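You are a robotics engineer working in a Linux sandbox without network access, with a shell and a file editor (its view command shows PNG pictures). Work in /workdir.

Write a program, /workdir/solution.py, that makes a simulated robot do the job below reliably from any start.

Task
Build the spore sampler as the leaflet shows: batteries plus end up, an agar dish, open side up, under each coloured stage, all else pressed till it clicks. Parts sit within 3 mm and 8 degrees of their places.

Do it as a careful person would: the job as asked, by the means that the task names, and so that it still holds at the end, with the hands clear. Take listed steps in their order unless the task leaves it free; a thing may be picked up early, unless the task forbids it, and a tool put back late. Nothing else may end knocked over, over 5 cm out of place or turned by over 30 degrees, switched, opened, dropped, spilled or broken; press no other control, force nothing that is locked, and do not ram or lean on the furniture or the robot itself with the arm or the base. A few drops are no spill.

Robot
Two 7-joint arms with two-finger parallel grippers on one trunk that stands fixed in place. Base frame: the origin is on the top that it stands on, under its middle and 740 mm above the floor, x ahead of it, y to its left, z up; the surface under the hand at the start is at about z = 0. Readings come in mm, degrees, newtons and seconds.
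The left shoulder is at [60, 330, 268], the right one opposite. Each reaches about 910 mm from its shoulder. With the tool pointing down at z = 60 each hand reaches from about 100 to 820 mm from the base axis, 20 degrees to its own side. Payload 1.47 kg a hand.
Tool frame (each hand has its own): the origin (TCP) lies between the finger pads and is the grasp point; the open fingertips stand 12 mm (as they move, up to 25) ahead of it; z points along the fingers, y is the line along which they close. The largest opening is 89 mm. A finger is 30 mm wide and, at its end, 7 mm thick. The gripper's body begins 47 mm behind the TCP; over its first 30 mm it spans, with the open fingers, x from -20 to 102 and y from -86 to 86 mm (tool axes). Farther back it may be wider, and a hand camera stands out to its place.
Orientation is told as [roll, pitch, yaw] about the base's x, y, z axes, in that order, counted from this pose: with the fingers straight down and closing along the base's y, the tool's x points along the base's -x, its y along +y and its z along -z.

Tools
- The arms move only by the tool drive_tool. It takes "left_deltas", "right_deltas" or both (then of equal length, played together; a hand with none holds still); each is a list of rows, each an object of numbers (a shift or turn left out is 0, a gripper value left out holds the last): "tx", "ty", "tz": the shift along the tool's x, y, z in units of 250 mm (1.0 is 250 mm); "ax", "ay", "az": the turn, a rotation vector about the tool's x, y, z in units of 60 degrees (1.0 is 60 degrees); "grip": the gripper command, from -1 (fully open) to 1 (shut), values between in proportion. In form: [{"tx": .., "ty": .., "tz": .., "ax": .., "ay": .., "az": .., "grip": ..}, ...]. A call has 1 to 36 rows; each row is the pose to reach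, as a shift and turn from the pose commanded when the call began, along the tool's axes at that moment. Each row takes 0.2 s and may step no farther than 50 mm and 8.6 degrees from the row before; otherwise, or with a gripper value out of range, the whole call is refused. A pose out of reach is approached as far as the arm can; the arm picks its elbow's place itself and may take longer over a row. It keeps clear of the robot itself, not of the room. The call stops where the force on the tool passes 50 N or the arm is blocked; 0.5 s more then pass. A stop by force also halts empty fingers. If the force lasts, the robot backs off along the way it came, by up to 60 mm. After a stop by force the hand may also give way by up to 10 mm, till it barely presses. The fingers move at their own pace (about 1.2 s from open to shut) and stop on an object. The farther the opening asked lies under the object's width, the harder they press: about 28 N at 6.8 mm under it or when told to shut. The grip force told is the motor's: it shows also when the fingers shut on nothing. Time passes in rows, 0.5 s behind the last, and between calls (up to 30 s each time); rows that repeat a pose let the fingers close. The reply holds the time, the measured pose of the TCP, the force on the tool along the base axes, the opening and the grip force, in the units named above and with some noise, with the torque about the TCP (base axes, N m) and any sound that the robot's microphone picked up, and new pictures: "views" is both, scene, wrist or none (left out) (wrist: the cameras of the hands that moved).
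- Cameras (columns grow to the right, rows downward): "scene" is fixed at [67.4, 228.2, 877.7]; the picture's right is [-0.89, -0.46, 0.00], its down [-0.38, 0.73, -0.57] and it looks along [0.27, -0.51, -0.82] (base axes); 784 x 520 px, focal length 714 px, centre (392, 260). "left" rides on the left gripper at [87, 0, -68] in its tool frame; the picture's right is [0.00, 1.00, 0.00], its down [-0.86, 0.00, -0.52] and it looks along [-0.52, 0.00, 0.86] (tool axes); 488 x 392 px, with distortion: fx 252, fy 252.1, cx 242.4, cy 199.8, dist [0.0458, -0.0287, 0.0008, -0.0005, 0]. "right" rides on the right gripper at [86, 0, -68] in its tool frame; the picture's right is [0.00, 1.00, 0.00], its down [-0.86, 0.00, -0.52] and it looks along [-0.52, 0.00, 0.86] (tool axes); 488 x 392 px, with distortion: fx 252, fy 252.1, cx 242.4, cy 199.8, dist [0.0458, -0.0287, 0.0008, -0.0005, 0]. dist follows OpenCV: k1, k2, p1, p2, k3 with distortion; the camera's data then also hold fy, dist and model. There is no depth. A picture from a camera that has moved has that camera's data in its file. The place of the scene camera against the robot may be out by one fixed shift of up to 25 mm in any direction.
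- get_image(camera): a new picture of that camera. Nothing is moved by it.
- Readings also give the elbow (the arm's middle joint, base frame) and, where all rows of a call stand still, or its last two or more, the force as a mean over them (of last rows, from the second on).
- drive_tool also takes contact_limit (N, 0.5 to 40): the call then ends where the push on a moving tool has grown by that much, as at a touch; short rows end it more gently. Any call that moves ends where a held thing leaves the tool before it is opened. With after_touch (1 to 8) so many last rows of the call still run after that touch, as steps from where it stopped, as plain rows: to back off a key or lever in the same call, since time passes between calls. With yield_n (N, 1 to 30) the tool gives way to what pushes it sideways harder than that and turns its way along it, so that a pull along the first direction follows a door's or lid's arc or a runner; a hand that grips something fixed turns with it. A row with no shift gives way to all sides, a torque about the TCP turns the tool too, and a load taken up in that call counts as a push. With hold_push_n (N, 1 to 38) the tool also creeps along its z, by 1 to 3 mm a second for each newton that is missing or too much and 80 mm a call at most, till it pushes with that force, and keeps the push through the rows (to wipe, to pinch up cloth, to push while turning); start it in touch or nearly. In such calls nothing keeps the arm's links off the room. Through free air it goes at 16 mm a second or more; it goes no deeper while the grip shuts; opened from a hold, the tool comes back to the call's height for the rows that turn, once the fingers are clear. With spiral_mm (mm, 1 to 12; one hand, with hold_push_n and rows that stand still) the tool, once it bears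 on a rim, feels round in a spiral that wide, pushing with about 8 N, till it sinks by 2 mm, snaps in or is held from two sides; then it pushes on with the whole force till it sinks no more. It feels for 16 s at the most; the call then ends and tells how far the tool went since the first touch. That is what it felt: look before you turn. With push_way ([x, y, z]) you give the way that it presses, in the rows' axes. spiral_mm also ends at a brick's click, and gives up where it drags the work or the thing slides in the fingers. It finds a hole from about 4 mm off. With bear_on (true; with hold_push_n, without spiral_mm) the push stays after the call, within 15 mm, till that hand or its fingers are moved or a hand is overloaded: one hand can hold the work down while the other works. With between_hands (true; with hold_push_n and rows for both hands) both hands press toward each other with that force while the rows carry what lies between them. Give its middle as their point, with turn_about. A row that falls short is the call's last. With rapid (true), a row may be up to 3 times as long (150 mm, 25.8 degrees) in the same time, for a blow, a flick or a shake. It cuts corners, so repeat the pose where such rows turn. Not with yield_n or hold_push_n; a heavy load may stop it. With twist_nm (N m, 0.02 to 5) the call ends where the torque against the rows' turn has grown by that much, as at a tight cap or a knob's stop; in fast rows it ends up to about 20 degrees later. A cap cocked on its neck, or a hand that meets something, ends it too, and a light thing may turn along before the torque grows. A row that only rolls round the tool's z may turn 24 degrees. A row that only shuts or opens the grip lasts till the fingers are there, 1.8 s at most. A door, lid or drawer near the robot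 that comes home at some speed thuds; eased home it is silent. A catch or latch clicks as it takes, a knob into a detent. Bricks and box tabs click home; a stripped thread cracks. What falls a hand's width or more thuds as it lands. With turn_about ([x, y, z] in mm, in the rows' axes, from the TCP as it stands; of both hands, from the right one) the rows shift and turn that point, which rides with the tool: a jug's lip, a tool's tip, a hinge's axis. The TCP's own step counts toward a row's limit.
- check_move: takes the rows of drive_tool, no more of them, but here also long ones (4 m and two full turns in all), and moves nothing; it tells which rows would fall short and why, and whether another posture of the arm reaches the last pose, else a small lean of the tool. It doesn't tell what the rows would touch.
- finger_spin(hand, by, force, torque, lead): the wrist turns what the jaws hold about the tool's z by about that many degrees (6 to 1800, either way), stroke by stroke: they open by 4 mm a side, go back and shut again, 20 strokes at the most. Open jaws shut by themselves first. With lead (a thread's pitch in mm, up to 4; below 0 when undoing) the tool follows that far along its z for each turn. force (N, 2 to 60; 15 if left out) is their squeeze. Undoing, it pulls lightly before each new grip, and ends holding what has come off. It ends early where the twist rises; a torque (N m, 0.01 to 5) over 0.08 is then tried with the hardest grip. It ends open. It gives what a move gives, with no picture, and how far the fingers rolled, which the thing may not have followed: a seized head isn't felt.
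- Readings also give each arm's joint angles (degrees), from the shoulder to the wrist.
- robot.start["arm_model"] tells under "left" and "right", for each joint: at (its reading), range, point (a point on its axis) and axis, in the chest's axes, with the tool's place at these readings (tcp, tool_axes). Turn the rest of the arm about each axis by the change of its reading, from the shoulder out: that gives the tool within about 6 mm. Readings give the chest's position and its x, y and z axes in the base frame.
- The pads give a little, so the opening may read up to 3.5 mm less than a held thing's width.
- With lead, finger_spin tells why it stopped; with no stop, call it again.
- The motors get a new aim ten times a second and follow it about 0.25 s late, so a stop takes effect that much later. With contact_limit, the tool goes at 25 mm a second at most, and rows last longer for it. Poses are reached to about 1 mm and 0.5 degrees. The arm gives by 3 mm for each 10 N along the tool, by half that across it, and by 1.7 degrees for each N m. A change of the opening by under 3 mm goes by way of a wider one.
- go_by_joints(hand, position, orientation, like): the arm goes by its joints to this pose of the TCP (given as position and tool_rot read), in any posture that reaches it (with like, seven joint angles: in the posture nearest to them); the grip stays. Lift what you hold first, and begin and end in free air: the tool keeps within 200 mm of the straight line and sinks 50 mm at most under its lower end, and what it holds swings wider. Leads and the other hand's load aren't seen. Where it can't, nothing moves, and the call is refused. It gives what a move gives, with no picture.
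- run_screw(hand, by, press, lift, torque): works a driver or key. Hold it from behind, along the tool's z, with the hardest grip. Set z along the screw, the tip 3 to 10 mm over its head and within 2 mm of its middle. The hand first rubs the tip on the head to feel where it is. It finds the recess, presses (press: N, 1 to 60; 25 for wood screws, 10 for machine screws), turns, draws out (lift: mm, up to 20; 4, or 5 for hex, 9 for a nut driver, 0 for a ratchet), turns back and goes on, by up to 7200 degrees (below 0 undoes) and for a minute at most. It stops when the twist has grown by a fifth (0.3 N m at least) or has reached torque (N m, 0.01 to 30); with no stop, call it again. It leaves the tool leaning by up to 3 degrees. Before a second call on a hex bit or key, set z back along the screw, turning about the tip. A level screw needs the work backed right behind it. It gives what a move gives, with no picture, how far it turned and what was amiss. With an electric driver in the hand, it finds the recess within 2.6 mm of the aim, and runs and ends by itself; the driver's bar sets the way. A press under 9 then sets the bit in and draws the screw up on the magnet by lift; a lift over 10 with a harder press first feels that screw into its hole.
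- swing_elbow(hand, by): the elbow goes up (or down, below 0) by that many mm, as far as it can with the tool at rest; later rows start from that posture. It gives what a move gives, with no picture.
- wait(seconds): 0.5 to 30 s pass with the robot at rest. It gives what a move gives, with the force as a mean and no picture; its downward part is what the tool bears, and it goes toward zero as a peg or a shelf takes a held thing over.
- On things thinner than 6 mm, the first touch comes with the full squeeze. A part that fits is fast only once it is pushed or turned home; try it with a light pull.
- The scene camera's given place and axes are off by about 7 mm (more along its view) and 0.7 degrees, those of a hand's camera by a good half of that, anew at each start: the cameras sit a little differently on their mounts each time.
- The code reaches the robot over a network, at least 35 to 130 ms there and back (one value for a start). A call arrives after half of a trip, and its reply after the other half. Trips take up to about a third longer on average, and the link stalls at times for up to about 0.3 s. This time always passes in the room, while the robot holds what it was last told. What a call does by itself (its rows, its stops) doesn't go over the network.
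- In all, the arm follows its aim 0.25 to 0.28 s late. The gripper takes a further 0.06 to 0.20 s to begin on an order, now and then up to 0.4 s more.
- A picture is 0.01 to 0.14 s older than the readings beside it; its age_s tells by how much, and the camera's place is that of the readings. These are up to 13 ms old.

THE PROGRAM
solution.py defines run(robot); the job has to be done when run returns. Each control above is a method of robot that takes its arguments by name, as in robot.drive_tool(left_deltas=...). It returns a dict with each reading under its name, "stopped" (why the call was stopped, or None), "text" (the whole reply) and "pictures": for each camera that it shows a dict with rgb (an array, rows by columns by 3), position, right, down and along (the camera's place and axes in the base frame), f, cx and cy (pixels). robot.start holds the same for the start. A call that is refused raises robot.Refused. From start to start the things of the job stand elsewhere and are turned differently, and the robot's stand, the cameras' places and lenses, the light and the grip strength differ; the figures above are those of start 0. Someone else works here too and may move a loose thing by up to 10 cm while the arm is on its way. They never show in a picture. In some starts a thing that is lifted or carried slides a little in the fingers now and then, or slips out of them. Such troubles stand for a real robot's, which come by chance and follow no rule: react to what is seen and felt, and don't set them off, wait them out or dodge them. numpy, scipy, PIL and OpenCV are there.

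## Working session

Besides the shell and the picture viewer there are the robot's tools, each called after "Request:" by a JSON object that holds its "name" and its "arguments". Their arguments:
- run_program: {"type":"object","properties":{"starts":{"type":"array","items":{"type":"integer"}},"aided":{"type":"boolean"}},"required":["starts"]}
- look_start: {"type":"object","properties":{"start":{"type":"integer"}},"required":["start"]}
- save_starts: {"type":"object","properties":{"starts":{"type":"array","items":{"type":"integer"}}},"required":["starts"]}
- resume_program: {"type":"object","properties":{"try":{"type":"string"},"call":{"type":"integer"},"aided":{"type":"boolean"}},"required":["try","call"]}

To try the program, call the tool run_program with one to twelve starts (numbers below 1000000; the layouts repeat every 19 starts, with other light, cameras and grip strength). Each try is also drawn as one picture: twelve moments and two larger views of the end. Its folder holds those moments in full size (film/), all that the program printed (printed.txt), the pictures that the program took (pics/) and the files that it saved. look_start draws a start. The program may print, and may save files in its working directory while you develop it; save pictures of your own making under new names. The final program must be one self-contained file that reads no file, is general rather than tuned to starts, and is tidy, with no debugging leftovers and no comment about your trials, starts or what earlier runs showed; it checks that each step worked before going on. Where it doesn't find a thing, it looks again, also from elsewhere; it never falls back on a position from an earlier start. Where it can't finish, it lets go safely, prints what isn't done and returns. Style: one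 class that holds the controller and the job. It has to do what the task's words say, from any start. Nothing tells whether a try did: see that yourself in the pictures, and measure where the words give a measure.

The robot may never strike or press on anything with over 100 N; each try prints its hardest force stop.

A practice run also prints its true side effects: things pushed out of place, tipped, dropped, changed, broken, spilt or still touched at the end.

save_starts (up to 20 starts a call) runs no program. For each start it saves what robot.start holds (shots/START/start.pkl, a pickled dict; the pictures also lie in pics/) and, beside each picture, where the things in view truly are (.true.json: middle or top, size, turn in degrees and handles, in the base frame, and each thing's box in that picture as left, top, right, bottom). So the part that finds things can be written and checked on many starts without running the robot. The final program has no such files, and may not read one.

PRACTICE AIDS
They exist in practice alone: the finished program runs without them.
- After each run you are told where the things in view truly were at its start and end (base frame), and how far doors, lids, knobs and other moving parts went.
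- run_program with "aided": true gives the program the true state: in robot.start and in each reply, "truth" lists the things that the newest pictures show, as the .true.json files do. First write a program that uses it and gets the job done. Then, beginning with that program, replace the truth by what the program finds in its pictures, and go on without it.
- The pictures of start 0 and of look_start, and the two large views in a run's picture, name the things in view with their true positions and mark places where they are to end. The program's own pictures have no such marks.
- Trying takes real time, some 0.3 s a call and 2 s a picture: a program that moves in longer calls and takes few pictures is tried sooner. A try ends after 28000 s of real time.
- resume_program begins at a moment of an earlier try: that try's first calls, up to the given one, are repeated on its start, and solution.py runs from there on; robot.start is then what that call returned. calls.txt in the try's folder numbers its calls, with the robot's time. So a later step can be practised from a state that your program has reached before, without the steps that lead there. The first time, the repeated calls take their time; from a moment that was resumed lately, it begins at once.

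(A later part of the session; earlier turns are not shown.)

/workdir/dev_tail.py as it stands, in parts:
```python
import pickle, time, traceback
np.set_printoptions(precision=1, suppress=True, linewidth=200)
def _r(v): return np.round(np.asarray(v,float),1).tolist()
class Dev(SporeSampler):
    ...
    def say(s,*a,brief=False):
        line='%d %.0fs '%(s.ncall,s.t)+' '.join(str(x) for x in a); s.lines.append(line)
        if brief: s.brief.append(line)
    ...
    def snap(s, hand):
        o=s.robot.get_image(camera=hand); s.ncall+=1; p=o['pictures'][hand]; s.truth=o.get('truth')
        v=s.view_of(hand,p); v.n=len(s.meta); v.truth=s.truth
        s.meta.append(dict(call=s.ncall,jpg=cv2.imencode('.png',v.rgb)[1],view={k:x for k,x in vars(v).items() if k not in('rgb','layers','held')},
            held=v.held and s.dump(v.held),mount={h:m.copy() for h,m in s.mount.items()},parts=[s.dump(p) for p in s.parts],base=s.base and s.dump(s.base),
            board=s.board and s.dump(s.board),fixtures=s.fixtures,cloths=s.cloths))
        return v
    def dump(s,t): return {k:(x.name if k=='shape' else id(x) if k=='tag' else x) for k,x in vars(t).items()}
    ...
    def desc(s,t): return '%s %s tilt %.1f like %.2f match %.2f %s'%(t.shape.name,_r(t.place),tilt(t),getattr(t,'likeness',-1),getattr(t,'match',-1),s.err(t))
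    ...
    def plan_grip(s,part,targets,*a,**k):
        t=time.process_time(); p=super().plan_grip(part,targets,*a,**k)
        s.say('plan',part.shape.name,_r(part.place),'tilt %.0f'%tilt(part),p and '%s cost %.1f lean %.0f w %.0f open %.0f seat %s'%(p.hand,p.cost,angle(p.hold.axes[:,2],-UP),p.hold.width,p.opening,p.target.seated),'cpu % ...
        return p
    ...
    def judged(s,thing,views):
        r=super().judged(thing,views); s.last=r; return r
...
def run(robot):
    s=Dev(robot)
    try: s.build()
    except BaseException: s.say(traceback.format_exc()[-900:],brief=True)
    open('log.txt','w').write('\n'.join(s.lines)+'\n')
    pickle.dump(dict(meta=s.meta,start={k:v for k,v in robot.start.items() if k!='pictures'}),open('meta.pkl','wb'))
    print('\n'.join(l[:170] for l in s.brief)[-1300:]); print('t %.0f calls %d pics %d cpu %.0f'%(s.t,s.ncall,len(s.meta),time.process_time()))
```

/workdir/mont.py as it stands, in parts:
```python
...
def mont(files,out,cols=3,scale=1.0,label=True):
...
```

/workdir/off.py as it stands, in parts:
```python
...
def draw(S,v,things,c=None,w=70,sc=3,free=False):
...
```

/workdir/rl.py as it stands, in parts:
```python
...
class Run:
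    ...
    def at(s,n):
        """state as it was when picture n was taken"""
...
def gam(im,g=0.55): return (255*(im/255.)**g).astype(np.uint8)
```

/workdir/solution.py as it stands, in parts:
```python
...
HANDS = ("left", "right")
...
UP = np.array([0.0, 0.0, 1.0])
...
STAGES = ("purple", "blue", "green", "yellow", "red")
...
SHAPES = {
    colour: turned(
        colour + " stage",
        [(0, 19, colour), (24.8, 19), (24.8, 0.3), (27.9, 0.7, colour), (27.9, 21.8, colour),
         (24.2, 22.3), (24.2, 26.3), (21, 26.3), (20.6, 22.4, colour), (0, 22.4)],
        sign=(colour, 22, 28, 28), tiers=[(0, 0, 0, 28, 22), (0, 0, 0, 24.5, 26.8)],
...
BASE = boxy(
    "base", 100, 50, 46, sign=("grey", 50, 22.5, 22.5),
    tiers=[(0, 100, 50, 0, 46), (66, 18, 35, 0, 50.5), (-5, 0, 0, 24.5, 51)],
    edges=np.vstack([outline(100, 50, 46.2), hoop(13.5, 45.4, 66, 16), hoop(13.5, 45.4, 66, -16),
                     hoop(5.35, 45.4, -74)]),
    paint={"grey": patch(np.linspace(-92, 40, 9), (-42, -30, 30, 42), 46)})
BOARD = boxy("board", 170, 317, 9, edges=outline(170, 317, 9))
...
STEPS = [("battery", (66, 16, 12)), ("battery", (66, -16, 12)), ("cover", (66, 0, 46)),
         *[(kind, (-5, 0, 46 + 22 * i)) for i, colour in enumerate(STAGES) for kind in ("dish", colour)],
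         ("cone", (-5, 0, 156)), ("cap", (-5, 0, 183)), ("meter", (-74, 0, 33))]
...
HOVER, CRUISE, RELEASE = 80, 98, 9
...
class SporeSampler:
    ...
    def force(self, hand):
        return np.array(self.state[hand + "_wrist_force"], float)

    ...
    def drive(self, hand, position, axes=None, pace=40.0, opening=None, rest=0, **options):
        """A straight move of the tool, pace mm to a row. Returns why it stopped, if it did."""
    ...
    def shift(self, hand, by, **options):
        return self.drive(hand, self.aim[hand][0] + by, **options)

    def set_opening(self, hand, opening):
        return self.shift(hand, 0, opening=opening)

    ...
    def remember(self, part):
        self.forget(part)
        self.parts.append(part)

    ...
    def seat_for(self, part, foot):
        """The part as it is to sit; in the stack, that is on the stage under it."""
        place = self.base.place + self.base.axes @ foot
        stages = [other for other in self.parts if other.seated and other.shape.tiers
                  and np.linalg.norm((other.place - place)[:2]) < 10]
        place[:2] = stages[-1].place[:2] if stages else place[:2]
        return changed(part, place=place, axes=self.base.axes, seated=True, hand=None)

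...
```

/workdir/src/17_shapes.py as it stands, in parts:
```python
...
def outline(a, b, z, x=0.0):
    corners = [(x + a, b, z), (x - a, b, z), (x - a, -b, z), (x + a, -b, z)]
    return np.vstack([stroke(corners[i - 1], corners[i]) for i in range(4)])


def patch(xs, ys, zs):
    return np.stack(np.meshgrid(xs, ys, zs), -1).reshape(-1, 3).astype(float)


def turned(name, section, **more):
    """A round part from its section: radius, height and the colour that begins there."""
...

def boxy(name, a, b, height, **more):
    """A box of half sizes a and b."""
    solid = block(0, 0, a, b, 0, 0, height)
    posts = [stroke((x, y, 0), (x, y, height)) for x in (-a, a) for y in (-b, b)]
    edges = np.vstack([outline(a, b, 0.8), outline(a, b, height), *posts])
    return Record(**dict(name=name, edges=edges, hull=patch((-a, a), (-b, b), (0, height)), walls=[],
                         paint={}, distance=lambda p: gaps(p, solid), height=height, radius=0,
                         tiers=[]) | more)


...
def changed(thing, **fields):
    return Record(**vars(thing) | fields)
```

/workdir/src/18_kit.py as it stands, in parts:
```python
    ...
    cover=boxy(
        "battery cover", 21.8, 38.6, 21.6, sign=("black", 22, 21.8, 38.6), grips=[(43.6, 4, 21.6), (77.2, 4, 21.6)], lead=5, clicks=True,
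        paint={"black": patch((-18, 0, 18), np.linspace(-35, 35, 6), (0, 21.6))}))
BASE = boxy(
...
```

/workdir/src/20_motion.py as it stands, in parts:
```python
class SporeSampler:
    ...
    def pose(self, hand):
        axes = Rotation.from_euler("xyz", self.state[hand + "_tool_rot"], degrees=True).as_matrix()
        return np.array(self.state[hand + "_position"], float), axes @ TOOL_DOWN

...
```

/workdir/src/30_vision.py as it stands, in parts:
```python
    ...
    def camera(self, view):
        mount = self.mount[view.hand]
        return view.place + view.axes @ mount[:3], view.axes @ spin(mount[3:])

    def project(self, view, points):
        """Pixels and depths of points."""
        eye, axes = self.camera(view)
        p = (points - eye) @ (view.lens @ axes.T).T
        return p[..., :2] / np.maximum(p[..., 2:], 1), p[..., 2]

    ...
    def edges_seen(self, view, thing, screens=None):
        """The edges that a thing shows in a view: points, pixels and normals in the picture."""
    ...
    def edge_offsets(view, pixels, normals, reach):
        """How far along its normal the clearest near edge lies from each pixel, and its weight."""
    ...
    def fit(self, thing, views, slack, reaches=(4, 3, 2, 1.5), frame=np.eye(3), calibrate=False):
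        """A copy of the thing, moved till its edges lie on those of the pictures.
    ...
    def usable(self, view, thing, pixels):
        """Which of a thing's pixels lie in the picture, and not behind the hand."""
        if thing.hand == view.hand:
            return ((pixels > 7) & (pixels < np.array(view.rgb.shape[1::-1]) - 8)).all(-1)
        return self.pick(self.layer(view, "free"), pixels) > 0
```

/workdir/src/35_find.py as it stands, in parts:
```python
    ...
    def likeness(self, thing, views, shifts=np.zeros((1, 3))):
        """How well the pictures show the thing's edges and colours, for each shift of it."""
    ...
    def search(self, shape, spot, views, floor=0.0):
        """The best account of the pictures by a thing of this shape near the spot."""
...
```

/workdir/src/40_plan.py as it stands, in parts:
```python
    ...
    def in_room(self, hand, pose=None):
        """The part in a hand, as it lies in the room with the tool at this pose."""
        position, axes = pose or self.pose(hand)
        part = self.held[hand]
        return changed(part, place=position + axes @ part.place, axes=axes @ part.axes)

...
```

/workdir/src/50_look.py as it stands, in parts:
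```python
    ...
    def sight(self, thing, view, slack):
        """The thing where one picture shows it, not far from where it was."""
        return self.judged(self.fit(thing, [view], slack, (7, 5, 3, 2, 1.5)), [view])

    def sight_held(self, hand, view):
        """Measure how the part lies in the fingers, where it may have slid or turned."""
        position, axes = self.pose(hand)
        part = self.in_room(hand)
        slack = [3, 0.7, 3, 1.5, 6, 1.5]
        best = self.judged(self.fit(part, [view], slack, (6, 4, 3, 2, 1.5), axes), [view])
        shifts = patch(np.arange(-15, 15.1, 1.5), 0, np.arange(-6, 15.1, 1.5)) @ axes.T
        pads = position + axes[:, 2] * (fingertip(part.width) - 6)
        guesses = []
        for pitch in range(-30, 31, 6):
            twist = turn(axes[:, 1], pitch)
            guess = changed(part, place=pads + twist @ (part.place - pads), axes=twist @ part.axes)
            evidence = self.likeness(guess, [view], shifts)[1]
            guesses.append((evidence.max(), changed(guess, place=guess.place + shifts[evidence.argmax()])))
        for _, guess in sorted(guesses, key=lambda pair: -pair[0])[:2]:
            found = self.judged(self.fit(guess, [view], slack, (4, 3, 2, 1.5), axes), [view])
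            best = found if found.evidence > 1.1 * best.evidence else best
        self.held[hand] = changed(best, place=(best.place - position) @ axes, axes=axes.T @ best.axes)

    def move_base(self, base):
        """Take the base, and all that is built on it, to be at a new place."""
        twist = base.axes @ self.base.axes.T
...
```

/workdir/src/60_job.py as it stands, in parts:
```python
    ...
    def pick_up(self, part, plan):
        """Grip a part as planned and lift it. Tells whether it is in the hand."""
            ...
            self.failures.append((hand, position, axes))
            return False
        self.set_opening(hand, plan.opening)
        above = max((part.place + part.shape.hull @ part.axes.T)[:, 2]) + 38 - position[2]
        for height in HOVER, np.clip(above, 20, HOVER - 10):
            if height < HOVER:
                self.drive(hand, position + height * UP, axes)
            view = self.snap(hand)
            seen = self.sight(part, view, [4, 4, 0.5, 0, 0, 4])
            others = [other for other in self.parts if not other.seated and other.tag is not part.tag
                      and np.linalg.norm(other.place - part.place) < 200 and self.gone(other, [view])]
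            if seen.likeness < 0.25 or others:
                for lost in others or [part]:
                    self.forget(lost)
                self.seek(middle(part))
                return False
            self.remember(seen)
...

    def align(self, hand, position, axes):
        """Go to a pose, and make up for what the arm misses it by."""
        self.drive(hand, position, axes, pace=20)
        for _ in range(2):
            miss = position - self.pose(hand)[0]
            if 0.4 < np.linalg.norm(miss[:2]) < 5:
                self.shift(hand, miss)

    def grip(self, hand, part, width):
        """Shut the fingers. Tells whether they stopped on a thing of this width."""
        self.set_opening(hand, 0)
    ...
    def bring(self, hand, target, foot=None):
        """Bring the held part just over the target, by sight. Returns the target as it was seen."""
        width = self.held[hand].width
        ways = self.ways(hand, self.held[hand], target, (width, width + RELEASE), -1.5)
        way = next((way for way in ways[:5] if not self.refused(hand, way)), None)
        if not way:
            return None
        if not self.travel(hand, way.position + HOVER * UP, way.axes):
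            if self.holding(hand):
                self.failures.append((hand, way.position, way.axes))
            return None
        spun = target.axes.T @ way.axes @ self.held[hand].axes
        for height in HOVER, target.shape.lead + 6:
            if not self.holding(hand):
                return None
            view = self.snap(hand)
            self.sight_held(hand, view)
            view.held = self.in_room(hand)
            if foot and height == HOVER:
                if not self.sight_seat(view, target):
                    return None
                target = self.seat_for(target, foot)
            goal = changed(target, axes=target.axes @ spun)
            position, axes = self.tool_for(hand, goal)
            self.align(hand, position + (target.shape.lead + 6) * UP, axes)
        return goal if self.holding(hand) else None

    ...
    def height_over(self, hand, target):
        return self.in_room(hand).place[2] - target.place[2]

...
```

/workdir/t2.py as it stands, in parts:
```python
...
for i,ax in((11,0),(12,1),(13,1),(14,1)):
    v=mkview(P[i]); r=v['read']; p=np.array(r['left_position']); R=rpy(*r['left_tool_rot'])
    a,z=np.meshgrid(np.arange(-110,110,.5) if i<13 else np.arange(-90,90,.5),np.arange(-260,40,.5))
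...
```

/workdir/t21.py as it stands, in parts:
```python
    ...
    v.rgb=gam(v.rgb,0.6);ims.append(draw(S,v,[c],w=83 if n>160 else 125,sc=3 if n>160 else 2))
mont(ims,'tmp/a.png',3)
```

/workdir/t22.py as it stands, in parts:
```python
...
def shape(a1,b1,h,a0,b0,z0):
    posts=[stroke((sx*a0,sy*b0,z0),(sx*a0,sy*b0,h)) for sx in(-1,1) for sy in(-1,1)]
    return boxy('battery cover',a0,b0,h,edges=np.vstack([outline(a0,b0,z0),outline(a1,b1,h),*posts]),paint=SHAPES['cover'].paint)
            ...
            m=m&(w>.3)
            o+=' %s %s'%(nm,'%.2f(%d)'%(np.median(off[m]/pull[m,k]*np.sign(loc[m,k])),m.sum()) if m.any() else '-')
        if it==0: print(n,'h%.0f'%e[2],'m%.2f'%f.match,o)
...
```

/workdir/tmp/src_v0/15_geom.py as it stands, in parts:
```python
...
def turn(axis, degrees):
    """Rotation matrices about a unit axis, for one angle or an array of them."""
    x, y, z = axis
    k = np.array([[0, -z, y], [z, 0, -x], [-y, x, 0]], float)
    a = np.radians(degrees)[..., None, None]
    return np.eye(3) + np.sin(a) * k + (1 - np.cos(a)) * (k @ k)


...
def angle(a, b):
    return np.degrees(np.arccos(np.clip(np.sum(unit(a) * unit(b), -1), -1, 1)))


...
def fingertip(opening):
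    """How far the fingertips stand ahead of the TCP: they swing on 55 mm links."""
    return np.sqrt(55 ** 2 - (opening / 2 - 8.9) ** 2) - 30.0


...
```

```bash
cd /workdir; cat > sub.py <<'E'
def sub(f,a,b):
    f='/workdir/src/'+f; s=open(f).read(); assert s.count(a)==1,(f,s.count(a),a); open(f,'w').write(s.replace(a,b))
def method(f,name,text):
    """replace a whole method"""
    import re
    f='/workdir/src/'+f; s=open(f).read(); m=re.search(r'(    @staticmethod\n)?    def %s\(.*?(?=\n\n    (def |@|# -)|\n\n\n|\n\Z)'%name,s,re.S); assert m,name
    s=s[:m.start()]+text.strip('\n')+s[m.end():] if text else s[:m.start()]+s[m.end():].lstrip('\n')
    open(f,'w').write(s)
E
python3 - <<'E'
from sub import *
sub('18_kit.py','''        "battery cover", 21.8, 38.6, 21.6, sign=("black", 22, 21.8, 38.6), grips=[(43.6, 4, 21.6), (77.2, 4, 21.6)], lead=5, clicks=True,
''','''        "battery cover", 21.4, 38.5, 21.2, bevel=(0.1, 0.65), sign=("black", 22, 21.8, 38.6),
        grips=[(43, 4, 21.6), (77, 4, 21.6)], lead=5, clicks=True,
''')
sub('17_shapes.py','def boxy(name, a, b, height, **more):','def boxy(name, a, b, height, bevel=(0, 0), **more):')
sub('17_shapes.py','outline(a, b, 0.8), outline(a, b, height), *posts','outline(a, b, 0.5), outline(a - bevel[0], b - bevel[1], height), *posts')
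method('50_look.py','sight_held','''
    def sight_held(self, hand, view):
        """Measure how the part lies in the fingers, where it may have slid or turned."""
        position, axes = self.pose(hand)
        part = self.in_room(hand)
        best = self.fit(part, [view], [1.5, 0.5, 0.03, 0.3, 0.3, 0.5], (4, 3, 2, 1.5), axes)
        shifts = patch(np.arange(-15, 15.1, 1.5), 0, np.arange(-6, 15.1, 1.5)) @ axes.T
        pads = position + axes[:, 2] * (fingertip(part.width) - 6)
        guesses = []
        for twist in turn(axes[:, 1], np.arange(-30, 31, 6)):
            guess = changed(part, place=pads + twist @ (part.place - pads), axes=twist @ part.axes)
            evidence = self.likeness(guess, [view], shifts)[1]
            guesses.append((evidence.max(), changed(guess, place=guess.place + shifts[evidence.argmax()])))
        guesses = [part] + [guess for _, guess in sorted(guesses, key=lambda pair: -pair[0])[:4]]
        slid = max((self.fit(guess, [view], [3, 0.7, 3, 1.5, 6, 1.5], (6, 4, 3, 2, 1.5), axes)
                    for guess in guesses), key=lambda found: found.match)
        apart = np.linalg.norm(slid.place - best.place) / 2 + angle(slid.axes[:, 2], best.axes[:, 2]) / 6
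        if apart > 1 and slid.match > 1.15 * best.match:
            best = slid
        self.held[hand] = changed(best, place=(best.place - position) @ axes, axes=axes.T @ best.axes)
''')
sub('60_job.py','self.sight(part, view, [4, 4, 0.5, 0, 0, 4])','self.sight(part, view, [4, 4, 0, 0, 0, 4])')
E
cat > t23.py <<'E'
from rl import *
rng=np.random.default_rng(0)
for name in sys.argv[1:]:
    R=Run(name); cnt=Counter()
    for n,m in enumerate(R.meta):
        if m['held'] and not R.meta[n-1]['held'] and cnt[m['held']['shape']]<2:
            cnt[m['held']['shape']]+=1
            S,v=R.at(n); h=v.hand; a=S.held[h]; t0=time.time(); S.sight_held(h,v); b=S.held[h]; dt=time.time()-t0
            o='%d %s m%.2f d%s %.1fdeg %.1fs|'%(n,b.shape.name[:9],b.match,(b.place-a.place).round(1),angle(a.axes[:,2],b.axes[:,2]),dt)
            for k in range(6):
                tw=turn((0,1,0),rng.uniform(-20,20)*(k>2)); pad=np.array([0,0,18.]); sh=np.array([rng.uniform(-6,6),0,rng.uniform(-8,3)])*(0.4 if k==0 else 1)
                S.held[h]=changed(b,place=pad+tw@(b.place-pad)+sh,axes=tw@b.axes); S.sight_held(h,v); c=S.held[h]
                o+=' %.1f/%.0f'%(np.linalg.norm(c.place-b.place),angle(c.axes[:,2],b.axes[:,2]))
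            print(o,flush=True)
E
python3 t23.py 011_start2 011_start3 011_start6
```

```text
28 battery m0.81 d[-1.  -0.9 -0. ] 0.0deg 0.3s| 0.7/1 0.2/0 0.8/1 0.4/0 0.6/0 0.2/0
33 battery m0.79 d[ 0.4 -0.2  0. ] 0.1deg 0.2s| 0.7/1 1.2/0 1.6/1 1.9/1 1.4/1 0.7/1
38 battery c m0.50 d[ 0.8 -0.5 -0. ] 0.1deg 0.2s| 0.6/3 0.7/3 0.7/3 0.6/3 0.6/3 0.7/3
48 battery c m0.49 d[ 0.7 -0.3 -0. ] 0.0deg 0.3s| 0.7/3 0.7/3 0.7/3 0.6/3 0.7/3 0.6/3
63 agar dish m0.56 d[ 0.3 -0.6  0. ] 0.2deg 0.3s| 1.3/0 0.6/1 0.4/0 0.8/0 0.4/3 0.9/1
75 agar dish m0.65 d[ 0.3 -0.4  0. ] 0.1deg 0.3s| 1.1/0 1.3/1 1.4/1 1.2/1 1.4/1 1.1/0
28 battery m0.84 d[ 0.  -0.5 -0. ] 0.1deg 0.3s| 0.7/0 0.5/1 0.5/1 0.8/0 0.8/0 0.8/0
39 battery m0.69 d[ 1.   0.2 -1.3] 1.1deg 0.2s| 0.1/0 0.8/1 0.8/1 0.3/0 0.5/0 0.2/0
52 battery c m0.73 d[-1.  -1.  -0.6] 3.8deg 0.2s| 0.2/0 1.4/0 0.2/1 0.4/1 0.2/0 0.3/1
62 battery c m0.44 d[-0.2 -0.2 -0. ] 0.1deg 0.2s| 0.7/0 0.6/3 0.7/3 0.6/3 0.6/3 0.6/3
161 agar dish m0.69 d[-0.7 -0.5 -0. ] 0.0deg 0.3s| 1.5/1 0.5/1 0.2/0 1.1/0 0.6/1 1.4/1
166 purple st m0.47 d[-0.4 -0.8  0. ] 0.1deg 0.3s| 0.9/0 1.0/0 0.8/0 1.0/0 1.0/0 1.0/1
171 agar dish m0.67 d[ 0.1 -0.4 -0. ] 0.1deg 0.3s| 1.1/0 0.3/1 0.4/1 0.1/1 0.1/0 1.1/2
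176 blue stag m0.44 d[ 0.1 -0.3  0. ] 0.1deg 0.4s| 1.0/0 1.0/0 1.1/0 1.0/0 0.9/0 1.2/1
28 battery m0.84 d[-0.4  0.1 -0. ] 0.1deg 0.2s| 1.4/0 0.3/0 1.4/0 0.2/0 0.3/0 0.4/0
33 battery m0.83 d[-0.1 -0.1  0. ] 0.1deg 0.3s| 0.2/0 1.2/1 1.4/1 0.7/0 0.0/0 0.4/0
42 battery c m0.52 d[ 1.5 -0.1  0. ] 0.2deg 0.2s| 3.1/4 3.2/4 3.4/4 3.1/4 3.2/4 3.3/4
52 battery c m0.72 d[ 0.2 -0.5  0.9] 2.8deg 0.2s| 1.4/0 0.1/0 1.7/0 0.2/0 0.1/0 0.1/0
```

```bash
cd /workdir; cat > t24.py <<'E'
from rl import *
ims=[]
for name,ns in(('011_start2',(38,48)),('011_start3',(62,72)),('011_start6',(42,62))):
  R=Run(name)
  for n in ns:
    S,v=R.at(n); t=S.in_room(v.hand); t.place=t.place+t.axes[:,2]*{38:1.8,48:1.7}.get(n,0)*0
    f=S.fit(t,[v],[1.5,.5,.03,.1,.1,.5],(4,3,2,1.5),v.tool[1])
    pts,pix,nor=S.edges_seen(v,f,None); u=S.usable(v,f,pix); pts,pix,nor=pts[u],pix[u],nor[u]
    off,w=S.edge_offsets(v,pix,nor,3); loc=(pts-f.place)@f.axes
    eye,ax=S.camera(v); pull=np.c_[nor,-(nor*pix).sum(1)]@v.lens@ax.T/((pts-eye)@ax[:,2])[:,None]@f.axes
    e=(eye-f.place)@f.axes; top=np.abs(loc[:,2]-21.2)<.01; bot=np.abs(loc[:,2]-.5)<.01
    along=np.abs(loc[:,1])>37.5; near=np.sign(loc[:,1])==np.sign(e[1]); o=''
    for nm,m,k in(('side+near',top&~along&(loc[:,0]>0)&near,0),('side+far',top&~along&(loc[:,0]>0)&~near,0),('side-near',top&~along&(loc[:,0]<0)&near,0),('side-far',top&~along&(loc[:,0]<0)&~near,0),('topnear',top&along&near,1),('topfar',top&along&~near,1),('botnear',bot&along&near,1),('post',~top&~bot,0)):
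        m=m&(w>.3)
        o+=' %s %s'%(nm,'%.2f(%d)'%(np.median(off[m]/pull[m,k]*np.sign(loc[m,k])),m.sum()) if m.any() else '-')
    print(n,'foot z in tool %.1f'%S.held[v.hand].place[2],'m%.2f'%f.match,o)
    if n in(38,62,42):
        v.rgb=gam(v.rgb,.5); c=S.project(v,f.place+f.axes@[0,38*np.sign(e[1]),15])[0]; ims.append(draw(S,v,[f],c=c,w=80,sc=4))
mont(ims[:3],'tmp/a.png',3,0.8)
E
python3 t24.py; grep -h 'cover.*sight\|sight.*cover\|grip True w 4[23]' runs/011_start6/log.txt | head -6 | cut -c1-150
```

```text
38 foot z in tool 27.5 m0.47  side+near 0.39(6) side+far 0.06(8) side-near -0.25(9) side-far 0.23(8) topnear -0.11(7) topfar 2.41(10) botnear 0.04(10) post 0.13(10)
48 foot z in tool 27.5 m0.48  side+near 0.33(5) side+far 0.19(8) side-near -0.11(9) side-far 0.36(9) topnear -0.55(4) topfar 2.54(10) botnear -0.01(10) post 0.08(10)
62 foot z in tool 27.8 m0.50  side+near 0.31(9) side+far 0.10(9) side-near -0.28(9) side-far -0.06(9) topnear -0.45(8) topfar 2.26(10) botnear 0.09(10) post 0.14(10)
72 foot z in tool 27.7 m0.54  side+near 0.11(9) side+far 0.06(9) side-near -0.22(9) side-far 0.26(9) topnear -0.14(10) topfar 1.79(10) botnear 0.13(10) post 0.03(10)
42 foot z in tool 33.7 m0.55  side+near 0.46(3) side+far - side-near -0.28(1) side-far - topnear 0.05(9) topfar - botnear 0.08(10) post 0.04(10)
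62 foot z in tool 28.1 m0.53  side+near -0.34(9) side+far -0.04(9) side-near 0.02(5) side-far 0.16(8) topnear -0.22(10) topfar 1.51(10) botnear 0.12(10) post 0.01(10)
122 237s   sight v40 battery cover [181.8, -444.9, 2.9] tilt 6.1 like 0.68 match 0.66  moved [0.6, 2.5, -0.3]
124 238s   sight v41 battery cover [181.9, -445.2, 3.3] tilt 6.1 like 0.60 match 0.63  moved [0.1, -0.4, 0.4]
127 243s   grip True w 43.6 at [175.7, -458.4, 34.2]
212 347s   sight v50 battery cover [419.9, -313.0, 8.5] tilt 0.0 like 0.62 match 0.37  moved [0.0, -2.6, -0.5]
214 348s   sight v51 battery cover [419.4, -312.2, 7.4] tilt 0.0 like 0.70 match 0.58  moved [-0.5, 0.8, -1.1]
219 355s   grip True w 42.7 at [419.8, -312.1, 35.1]
```

View /workdir/tmp/a.png

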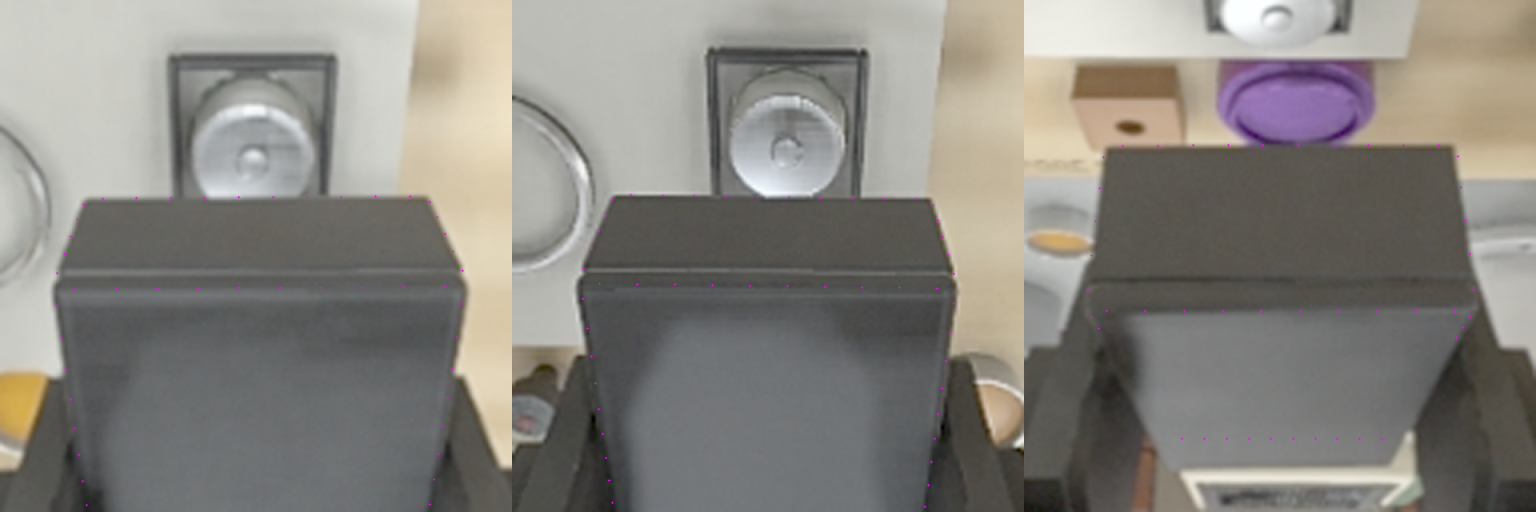

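```bash
cd /workdir; cat > exp_tail.py <<'E'

byname={s.name:s for s in list(SHAPES.values())+[BASE,BOARD]}
def undump(d): return d and Record(**dict(d,shape=byname[d['shape']]))
class Exp(Dev):
    def load(s):
        for n in (2,3,4,6):
            D=pickle.load(open('/workdir/runs/011_start%d/meta.pkl'%n,'rb'))
            if np.linalg.norm(np.subtract(D['start']['left_position'],s.robot.start['left_position']))<3:
                m=[m for m in D['meta'] if len(m['parts'])==16][0]
                s.mount=m['mount']; s.parts=[undump(p) for p in m['parts']]; s.base=undump(m['base']); s.board=undump(m['board']); s.fixtures=m['fixtures']; s.cloths=m['cloths']
                for h in HANDS: s.drive(h,np.r_[s.pose(h)[0][:2],360])
                return n
    def rd(s,hand,tag,z0=0):
        s.say('    ',tag,'h %.1f'%(s.pose(hand)[0][2]-z0),'xy',_r(s.pose(hand)[0][:2]),'F',_r(s.force(hand)-s.tare),'T',np.round(s.state[hand+'_torque'],2).tolist(),s.sounds)
    def steps(s,hand,z0,top=18,step=0.7,n=26):
        k=s.sounds.count('snap')
        for _ in range(n):
            s.shift(hand,-step*UP); s.rd(hand,'step',z0)
            if s.sounds.count('snap')>k or s.force(hand)[2]-s.tare[2]>top: break
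        return s.sounds.count('snap')>k
    def fetch(s,kind):
        foot=[f for k,f in STEPS if k==kind][0]; s.say('==',kind)
        for _ in range(3):
            part=[p for p in s.parts if p.shape is SHAPES[kind]][0]
            plan=s.plan_grip(part,[s.seat_for(part,foot)])
            if not plan: return None
            if s.pick_up(part,plan): break
        else: return None
        hand=plan.hand; s.sounds=[]; t=s.bring(hand,s.seat_for(part,foot),foot)
        if not t: return None
        s.shift(hand,0,rest=2); s.tare=s.force(hand)
        return hand,t,s.pose(hand)[0][2]-s.height_over(hand,t)
    def let_go(s,hand,t,z0):
        s.set_opening(hand,s.held[hand].width+RELEASE); s.rd(hand,'opened',z0); s.held[hand]=None; s.remember(t)
    def finish(s,hand,t):
        s.shift(hand,50*UP,pace=15); v=s.snap(hand); f=s.judged(s.fit(t,[v],[2,2,1.5,3,3,3],(6,4,3,2,1.5)),[v]); s.say('  after',s.desc(f),'off',_r(f.place-t.place),s.sounds,brief=True)
    def poke(s,hand,t):
        axes=s.aim[hand][1]; top=t.place+UP*(22.4 if 'stage' in t.shape.name else t.shape.height)
        s.shift(hand,UP*(top[2]+12+t.shape.lead*0.5-(s.pose(hand)[0][2]-26)),pace=15); s.set_opening(hand,2)
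        pos=top-axes@(0,0,fingertip(2))+UP*15*abs(axes[2,0]); s.align(hand,pos+UP*7,axes); s.shift(hand,0,rest=2); s.tare=s.force(hand)
        s.steps(hand,pos[2],step=1.0); s.shift(hand,UP*10); s.rd(hand,'lifted',pos[2]); s.set_opening(hand,60)
    def build(s):
        n=s.load(); s.say('start',n)
        for kind in ('cover',*STAGES,'cone','cap','meter') if n!=6 else ('purple','blue','meter','cover'):
            r=s.fetch(kind)
            if not r: s.say('no fetch',kind,brief=True); break
            hand,t,z0=r; lead=t.shape.lead
            if n==2 or n==6 and kind in STAGES+('meter',):
                s.shift(hand,-(lead+6-(7 if kind!='meter' else 4))*UP,pace=2,contact_limit=3); s.rd(hand,'down',z0); s.steps(hand,z0)
                s.shift(hand,0,rest=2); s.rd(hand,'rest',z0)
                if n==6 and kind=='blue':
                    for i in range(14):
                        s.shift(hand,np.array([0.6,0,0])); s.rd(hand,'side',z0)
                        if 'pop' in s.sounds: break
                    s.shift(hand,np.array([-0.6*(i+1),0,0])); s.rd(hand,'back',z0)
                    if not s.steps(hand,z0,top=20,step=1):
                        s.shift(hand,UP*(z0-s.aim[hand][0][2])); s.shift(hand,UP*3,rest=2); s.rd(hand,'pull',z0); s.snap(hand); s.shift(hand,-UP*3)
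                        s.set_opening(hand,68); s.shift(hand,-UP*20,pace=5,contact_limit=4); s.set_opening(hand,0); s.rd(hand,'regrip',z0-20)
                        s.steps(hand,z0-20,top=20,step=1); s.shift(hand,UP*(z0-20-s.aim[hand][0][2])); z0-=20
                    for i in range(14):
                        s.shift(hand,UP*0.8); s.rd(hand,'pull',z0)
                        if s.sounds.count('pop')>1: break
                    s.shift(hand,-UP*0.8*(i+1)); s.steps(hand,z0,step=1)
                if n==6 and kind=='meter':
                    for i in range(12):
                        s.shift(hand,UP*0.8); s.rd(hand,'pull',z0)
                        if 'pop' in s.sounds: break
                    s.shift(hand,-UP*0.8*(i+1)); s.steps(hand,z0,step=1)
                s.let_go(hand,t,z0)
            elif n==3:
                s.shift(hand,-(lead+6-2.8)*UP,pace=1.5,contact_limit=3); s.rd(hand,'down',z0); s.let_go(hand,t,z0); s.poke(hand,t)
            else:
                if n==6: s.shift(hand,np.array([2.0,1.5,0]))
                way=(-UP@s.aim[hand][1]).tolist()
                s.shift(hand,-UP*3); s.shift(hand,0,rest=8,hold_push_n=14,push_way=way,**(dict(spiral_mm=4) if n==6 or kind in('blue','yellow','cap') else {}))
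                s.say(s.state['text'][:420].replace('\n',' ')); s.rd(hand,'push',z0); s.let_go(hand,t,z0)
            s.finish(hand,t)
def run(robot):
    s=Exp(robot)
    try: s.build()
    except BaseException: s.say(traceback.format_exc()[-900:],brief=True)
    open('log.txt','w').write('\n'.join(s.lines)+'\n')
    pickle.dump(dict(meta=s.meta,start={k:v for k,v in robot.start.items() if k!='pictures'}),open('meta.pkl','wb'))
    print('\n'.join(l[:170] for l in s.brief)[-500:]); print('t %.0f calls %d pics %d cpu %.0f'%(s.t,s.ncall,len(s.meta),time.process_time()))
E
python3 - <<'E'
from sub import *
sub('60_job.py','''            self.align(hand, position + (target.shape.lead + 6) * UP, axes)
''','''            if self.align(hand, position + (target.shape.lead + 6) * UP, axes):
                return None
''')
method('60_job.py','align','''
    def align(self, hand, position, axes):
        """Go to a pose by touch, and make up for what the arm misses it by. Returns why it stopped."""
        stopped = self.drive(hand, position, axes, pace=5, contact_limit=5)
        for _ in range(2):
            miss = position - self.pose(hand)[0]
            if not stopped and 0.4 < np.linalg.norm(miss[:2]) < 5:
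                self.shift(hand, miss)
        return stopped
''')
E
sed -i 's/^np.set_printoptions/np.set_printoptions/' dev_tail.py; cat src/*.py dev_tail.py exp_tail.py > solution.py; python3 -m py_compile solution.py
```

```text
(no output)
```

Request:
{"name": "run_program", "arguments": {"starts": [2,3,4,6], "aided": true}}

```text
start 2: the program ran to its end; ended at 352 s after 260 calls; force stops 0; side effects: none; picture: runs/012_start2/film.png
truly, at the start (base frame, mm): sampler base middle [393.0, -80.0, 35.0], turned -90.0 degrees; agar dish middle [493.0, -213.0, 17.0], turned -157.0 degrees; agar dish middle [494.0, -305.0, 17.0], turned 31.0 degrees; agar dish middle [157.0, -78.0, 8.0], turned -65.0 degrees; agar dish middle [302.0, -75.0, 17.0], turned 19.0 degrees; agar dish middle [127.0, -252.0, 8.0], turned -121.0 degrees; sampler battery middle [334.0, -339.0, 34.0], turned 29.0 degrees; sampler battery middle [418.0, -253.0, 34.0], turned -40.0 degrees; purple jet stage middle [364.0, 116.0, 23.0], turned 136.0 degrees; blue jet stage middle [468.0, 205.0, 23.0], turned -90.0 degrees; green jet stage middle [483.0, 115.0, 23.0], turned -90.0 degrees; yellow jet stage middle [253.0, -8.0, 23.0], turned 178.0 degrees; red jet stage middle [212.0, 194.0, 23.0], turned -116.0 degrees; inlet cone middle [177.0, 110.0, 27.0], turned -84.0 degrees; dust cap middle [479.0, -34.0, 17.0], turned -66.0 degrees; flow meter middle [475.0, -112.0, 47.0], turned -107.0 degrees
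truly, at the end (base frame, mm): sampler base middle [393.0, -80.0, 35.0], turned -90.0 degrees; agar dish middle [493.0, -213.0, 17.0], turned -157.0 degrees; agar dish middle [494.0, -305.0, 17.0], turned 31.0 degrees; agar dish middle [157.0, -78.0, 8.0], turned -65.0 degrees; agar dish middle [302.0, -75.0, 17.0], turned 19.0 degrees; agar dish middle [127.0, -252.0, 8.0], turned -121.0 degrees; sampler battery middle [334.0, -339.0, 34.0], turned 29.0 degrees; sampler battery middle [418.0, -253.0, 34.0], turned -40.0 degrees; purple jet stage middle [393.0, -75.0, 69.0], turned 166.0 degrees; blue jet stage middle [393.0, -75.0, 91.0], turned -120.0 degrees; green jet stage middle [393.0, -75.0, 113.0], turned -120.0 degrees; yellow jet stage middle [393.0, -75.0, 135.0], turned -167.0 degrees; red jet stage middle [393.0, -75.0, 157.0], turned -146.0 degrees; inlet cone middle [522.0, -80.0, 41.0], turned -148.0 degrees; dust cap middle [479.0, -34.0, 17.0], turned -66.0 degrees; flow meter middle [475.0, -112.0, 47.0], turned -107.0 degrees
, 141.8] tilt 0.7 like 0.63 match 0.60 ERR[-0.2, 0.2, -1.7] tilt0 off [-0.1, -0.1, -1.1] ['snap']
214 244s   EV thud | stopped (right hand): the held thing left the tool; the commanded pose is now the measured one w 0.0
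214 244s travel False right [393.6, -75.4, 299.0] -> [392.9, -74.8, 298.1] cpu 0.1
216 247s seek [393.6, -75.3, 245.8] {'cone': 1}
260 351s   found [36, 49] inlet cone [195.5, -81.7, 35.9] tilt 89.7 like 0.33 match 0.26 ERR[-306.5, -1.6, -5.0] tilt35 cpu 18
260 351s no fetch cone
t 351 calls 260 pics 50 cpu 65

start 3: the program ran to its end; ended at 209 s after 166 calls; force stops 0; side effects: none; picture: runs/012_start3/film.png
truly, at the start (base frame, mm): sampler base middle [393.0, 20.0, 35.0], turned -90.0 degrees; agar dish middle [296.0, -174.0, 17.0], turned 6.0 degrees; agar dish middle [288.0, -111.0, 17.0], turned 89.0 degrees; agar dish middle [165.0, -244.0, 8.0], turned -160.0 degrees; agar dish middle [243.0, -237.0, 17.0], turned -44.0 degrees; agar dish middle [129.0, 63.0, 8.0], turned 178.0 degrees; sampler battery middle [504.0, 98.0, 34.0], turned 168.0 degrees; sampler battery middle [381.0, -150.0, 34.0], turned -109.0 degrees; purple jet stage middle [402.0, 195.0, 23.0], turned -18.0 degrees; blue jet stage middle [272.0, 173.0, 23.0], turned 24.0 degrees; green jet stage middle [483.0, 215.0, 23.0], turned -90.0 degrees; yellow jet stage middle [172.0, 187.0, 19.0], turned -68.0 degrees; red jet stage middle [391.0, 304.0, 23.0], turned 159.0 degrees; inlet cone middle [552.0, 307.0, 25.0], turned 163.0 degrees; dust cap middle [241.0, -30.0, 17.0], turned -121.0 degrees; flow meter middle [295.0, 39.0, 47.0], turned -15.0 degrees
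truly, at the end (base frame, mm): sampler base middle [393.0, 20.0, 35.0], turned -90.0 degrees; agar dish middle [296.0, -174.0, 17.0], turned 5.0 degrees; agar dish middle [288.0, -111.0, 17.0], turned 89.0 degrees; agar dish middle [165.0, -244.0, 8.0], turned -160.0 degrees; agar dish middle [243.0, -237.0, 17.0], turned -44.0 degrees; agar dish middle [129.0, 63.0, 8.0], turned 178.0 degrees; sampler battery middle [504.0, 98.0, 34.0], turned 167.0 degrees; sampler battery middle [381.0, -150.0, 34.0], turned -109.0 degrees; purple jet stage middle [393.0, 25.0, 69.0], turned -3.0 degrees; blue jet stage middle [393.0, 25.0, 91.0], turned 10.0 degrees; green jet stage middle [393.0, 25.0, 113.0], turned -94.0 degrees; yellow jet stage middle [172.0, 187.0, 19.0], turned -68.0 degrees; red jet stage middle [391.0, 304.0, 23.0], turned 159.0 degrees; inlet cone middle [552.0, 307.0, 25.0], turned 163.0 degrees; dust cap middle [241.0, -30.0, 17.0], turned -121.0 degrees; flow meter middle [295.0, 39.0, 47.0], turned -15.0 degrees
 [169.9, 187.0, 140.0] it found no way there; nothing moved
164 206s travel False right [392.8, 24.6, 203.0] -> [169.9, 187.0, 110.6] cpu 0.0
165 206s GO refused right [169.9, 187.0, 140.0] it found no way there; nothing moved
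165 206s travel False right [392.8, 24.6, 203.0] -> [169.9, 187.0, 110.6] cpu 0.0
166 206s GO refused right [169.9, 187.0, 140.0] it found no way there; nothing moved
166 206s travel False right [392.8, 24.6, 203.0] -> [169.9, 187.0, 110.6] cpu 0.0
166 206s no fetch yellow
t 206 calls 166 pics 20 cpu 12

start 4: the program ran to its end; ended at 298 s after 231 calls; force stops 0; side effects: none; picture: runs/012_start4/film.png
truly, at the start (base frame, mm): sampler base middle [393.0, 20.0, 35.0], turned -90.0 degrees; agar dish middle [543.0, -246.0, 12.0], turned -145.0 degrees; agar dish middle [370.0, -273.0, 17.0], turned 179.0 degrees; agar dish middle [373.0, -118.0, 17.0], turned -4.0 degrees; agar dish middle [225.0, -41.0, 17.0], turned -163.0 degrees; agar dish middle [302.0, -18.0, 17.0], turned 169.0 degrees; sampler battery middle [217.0, -194.0, 34.0], turned -13.0 degrees; sampler battery middle [189.0, -322.0, 13.0], turned 179.0 degrees; purple jet stage middle [385.0, 193.0, 23.0], turned -135.0 degrees; blue jet stage middle [468.0, 305.0, 23.0], turned -90.0 degrees; green jet stage middle [483.0, 215.0, 23.0], turned -90.0 degrees; yellow jet stage middle [378.0, 305.0, 23.0], turned -90.0 degrees; red jet stage middle [143.0, 153.0, 14.0], turned 98.0 degrees; inlet cone middle [242.0, 84.0, 29.0], turned -14.0 degrees; dust cap middle [248.0, -103.0, 17.0], turned -92.0 degrees; flow meter middle [325.0, -246.0, 47.0], turned 57.0 degrees
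truly, at the end (base frame, mm): sampler base middle [393.0, 20.0, 35.0], turned -90.0 degrees; agar dish middle [544.0, -246.0, 12.0], turned -145.0 degrees; agar dish middle [370.0, -273.0, 17.0], turned 179.0 degrees; agar dish middle [371.0, -119.0, 17.0], turned -4.0 degrees; agar dish middle [225.0, -41.0, 17.0], turned -163.0 degrees; agar dish middle [302.0, -18.0, 17.0], turned 169.0 degrees; sampler battery middle [217.0, -194.0, 34.0], turned -13.0 degrees; sampler battery middle [189.0, -322.0, 13.0], turned 179.0 degrees; purple jet stage middle [393.0, 25.0, 69.0], turned -122.0 degrees; blue jet stage middle [393.0, 25.0, 91.0], turned -137.0 degrees; green jet stage middle [393.0, 25.0, 113.0], turned -122.0 degrees; yellow jet stage middle [523.0, -200.0, 37.0], turned -90.0 degrees; red jet stage middle [501.0, -200.0, 37.0], turned 90.0 degrees; inlet cone middle [472.0, -200.0, 36.0], turned -94.0 degrees; dust cap middle [456.0, -199.0, 36.0], turned -91.0 degrees; flow meter middle [393.0, 94.0, 80.0], turned 72.0 degrees
00 256s   EV snap, pop, pop | stopped in row 9 (right hand): it sank and bears again, or is held from two sides; the commanded pose is now t w 27.1
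201 257s   EV snap, snap, snap | None w 36.1
203 258s   after dust cap [393.7, 25.3, 192.2] tilt 1.5 like 0.58 match 0.86 ERR[-0.3, 0.1, -2.0] tilt0 off [-0.2, 0.5, 0.3] ['snap', 'pop', 'pop', 'snap', 'snap', 'snap'
231 298s   after flow meter [393.0, 92.9, 41.7] tilt 0.1 like 0.57 match 0.90 ERR[0.1, -1.0, -0.9] tilt0 off [-0.4, -0.5, -0.2] ['snap']
t 298 calls 231 pics 45 cpu 19

start 6: the program ran to its end; ended at 257 s after 213 calls; force stops 0; side effects: none; picture: runs/012_start6/film.png
truly, at the start (base frame, mm): sampler base middle [393.0, -130.0, 35.0], turned -90.0 degrees; agar dish middle [296.0, -406.0, 17.0], turned -113.0 degrees; agar dish middle [418.0, -413.0, 17.0], turned -26.0 degrees; agar dish middle [485.0, -182.0, 17.0], turned -149.0 degrees; agar dish middle [225.0, -342.0, 17.0], turned 172.0 degrees; agar dish middle [123.0, -79.0, 8.0], turned -96.0 degrees; sampler battery middle [303.0, -139.0, 34.0], turned 102.0 degrees; sampler battery middle [258.0, 6.0, 34.0], turned 144.0 degrees; purple jet stage middle [280.0, -202.0, 23.0], turned 75.0 degrees; blue jet stage middle [536.0, 156.0, 21.0], turned -172.0 degrees; green jet stage middle [487.0, 28.0, 23.0], turned -176.0 degrees; yellow jet stage middle [197.0, 117.0, 23.0], turned -97.0 degrees; red jet stage middle [366.0, 26.0, 23.0], turned -27.0 degrees; inlet cone middle [165.0, -210.0, 25.0], turned 104.0 degrees; dust cap middle [381.0, 94.0, 17.0], turned 164.0 degrees; flow meter middle [304.0, -298.0, 47.0], turned 136.0 degrees
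truly, at the end (base frame, mm): sampler base middle [393.0, -130.0, 35.0], turned -90.0 degrees; agar dish middle [296.0, -406.0, 17.0], turned -113.0 degrees; agar dish middle [418.0, -413.0, 17.0], turned -26.0 degrees; agar dish middle [485.0, -182.0, 17.0], turned -149.0 degrees; agar dish middle [225.0, -342.0, 17.0], turned 172.0 degrees; agar dish middle [123.0, -79.0, 8.0], turned -96.0 degrees; sampler battery middle [303.0, -139.0, 34.0], turned 102.0 degrees; sampler battery middle [258.0, 6.0, 34.0], turned 144.0 degrees; purple jet stage middle [393.0, -125.0, 69.0], turned 90.0 degrees; blue jet stage middle [393.0, -125.0, 91.0], turned 144.0 degrees; green jet stage middle [487.0, 28.0, 23.0], turned -176.0 degrees; yellow jet stage middle [197.0, 117.0, 23.0], turned -97.0 degrees; red jet stage middle [366.0, 26.0, 23.0], turned -27.0 degrees; inlet cone middle [165.0, -210.0, 25.0], turned 104.0 degrees; dust cap middle [381.0, 94.0, 17.0], turned 164.0 degrees; flow meter middle [393.0, -56.0, 80.0], turned 164.0 degrees
0.83  cpu 2
200 232s   held v24 battery cover [393.9, -185.2, 126.0] tilt 6.0 like 0.68 match 0.67  change [-4.8, -0.4, 12.6] 5.9 deg
203 236s   held v25 battery cover [393.3, -191.1, 64.7] tilt 0.2 like 0.68 match 0.68  change [-3.6, 0.2, 3.0] 0.1 deg
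210 255s   EV None | stopped in row 9 (right hand): it sank and bears again, or is held from two sides; the commanded pose is now t w 77.2
213 257s   after battery cover [393.2, -201.6, 57.5] tilt 4.2 like 0.50 match 0.49  off [-0.2, -6.3, 3.2] []
t 257 calls 213 pics 27 cpu 20
```

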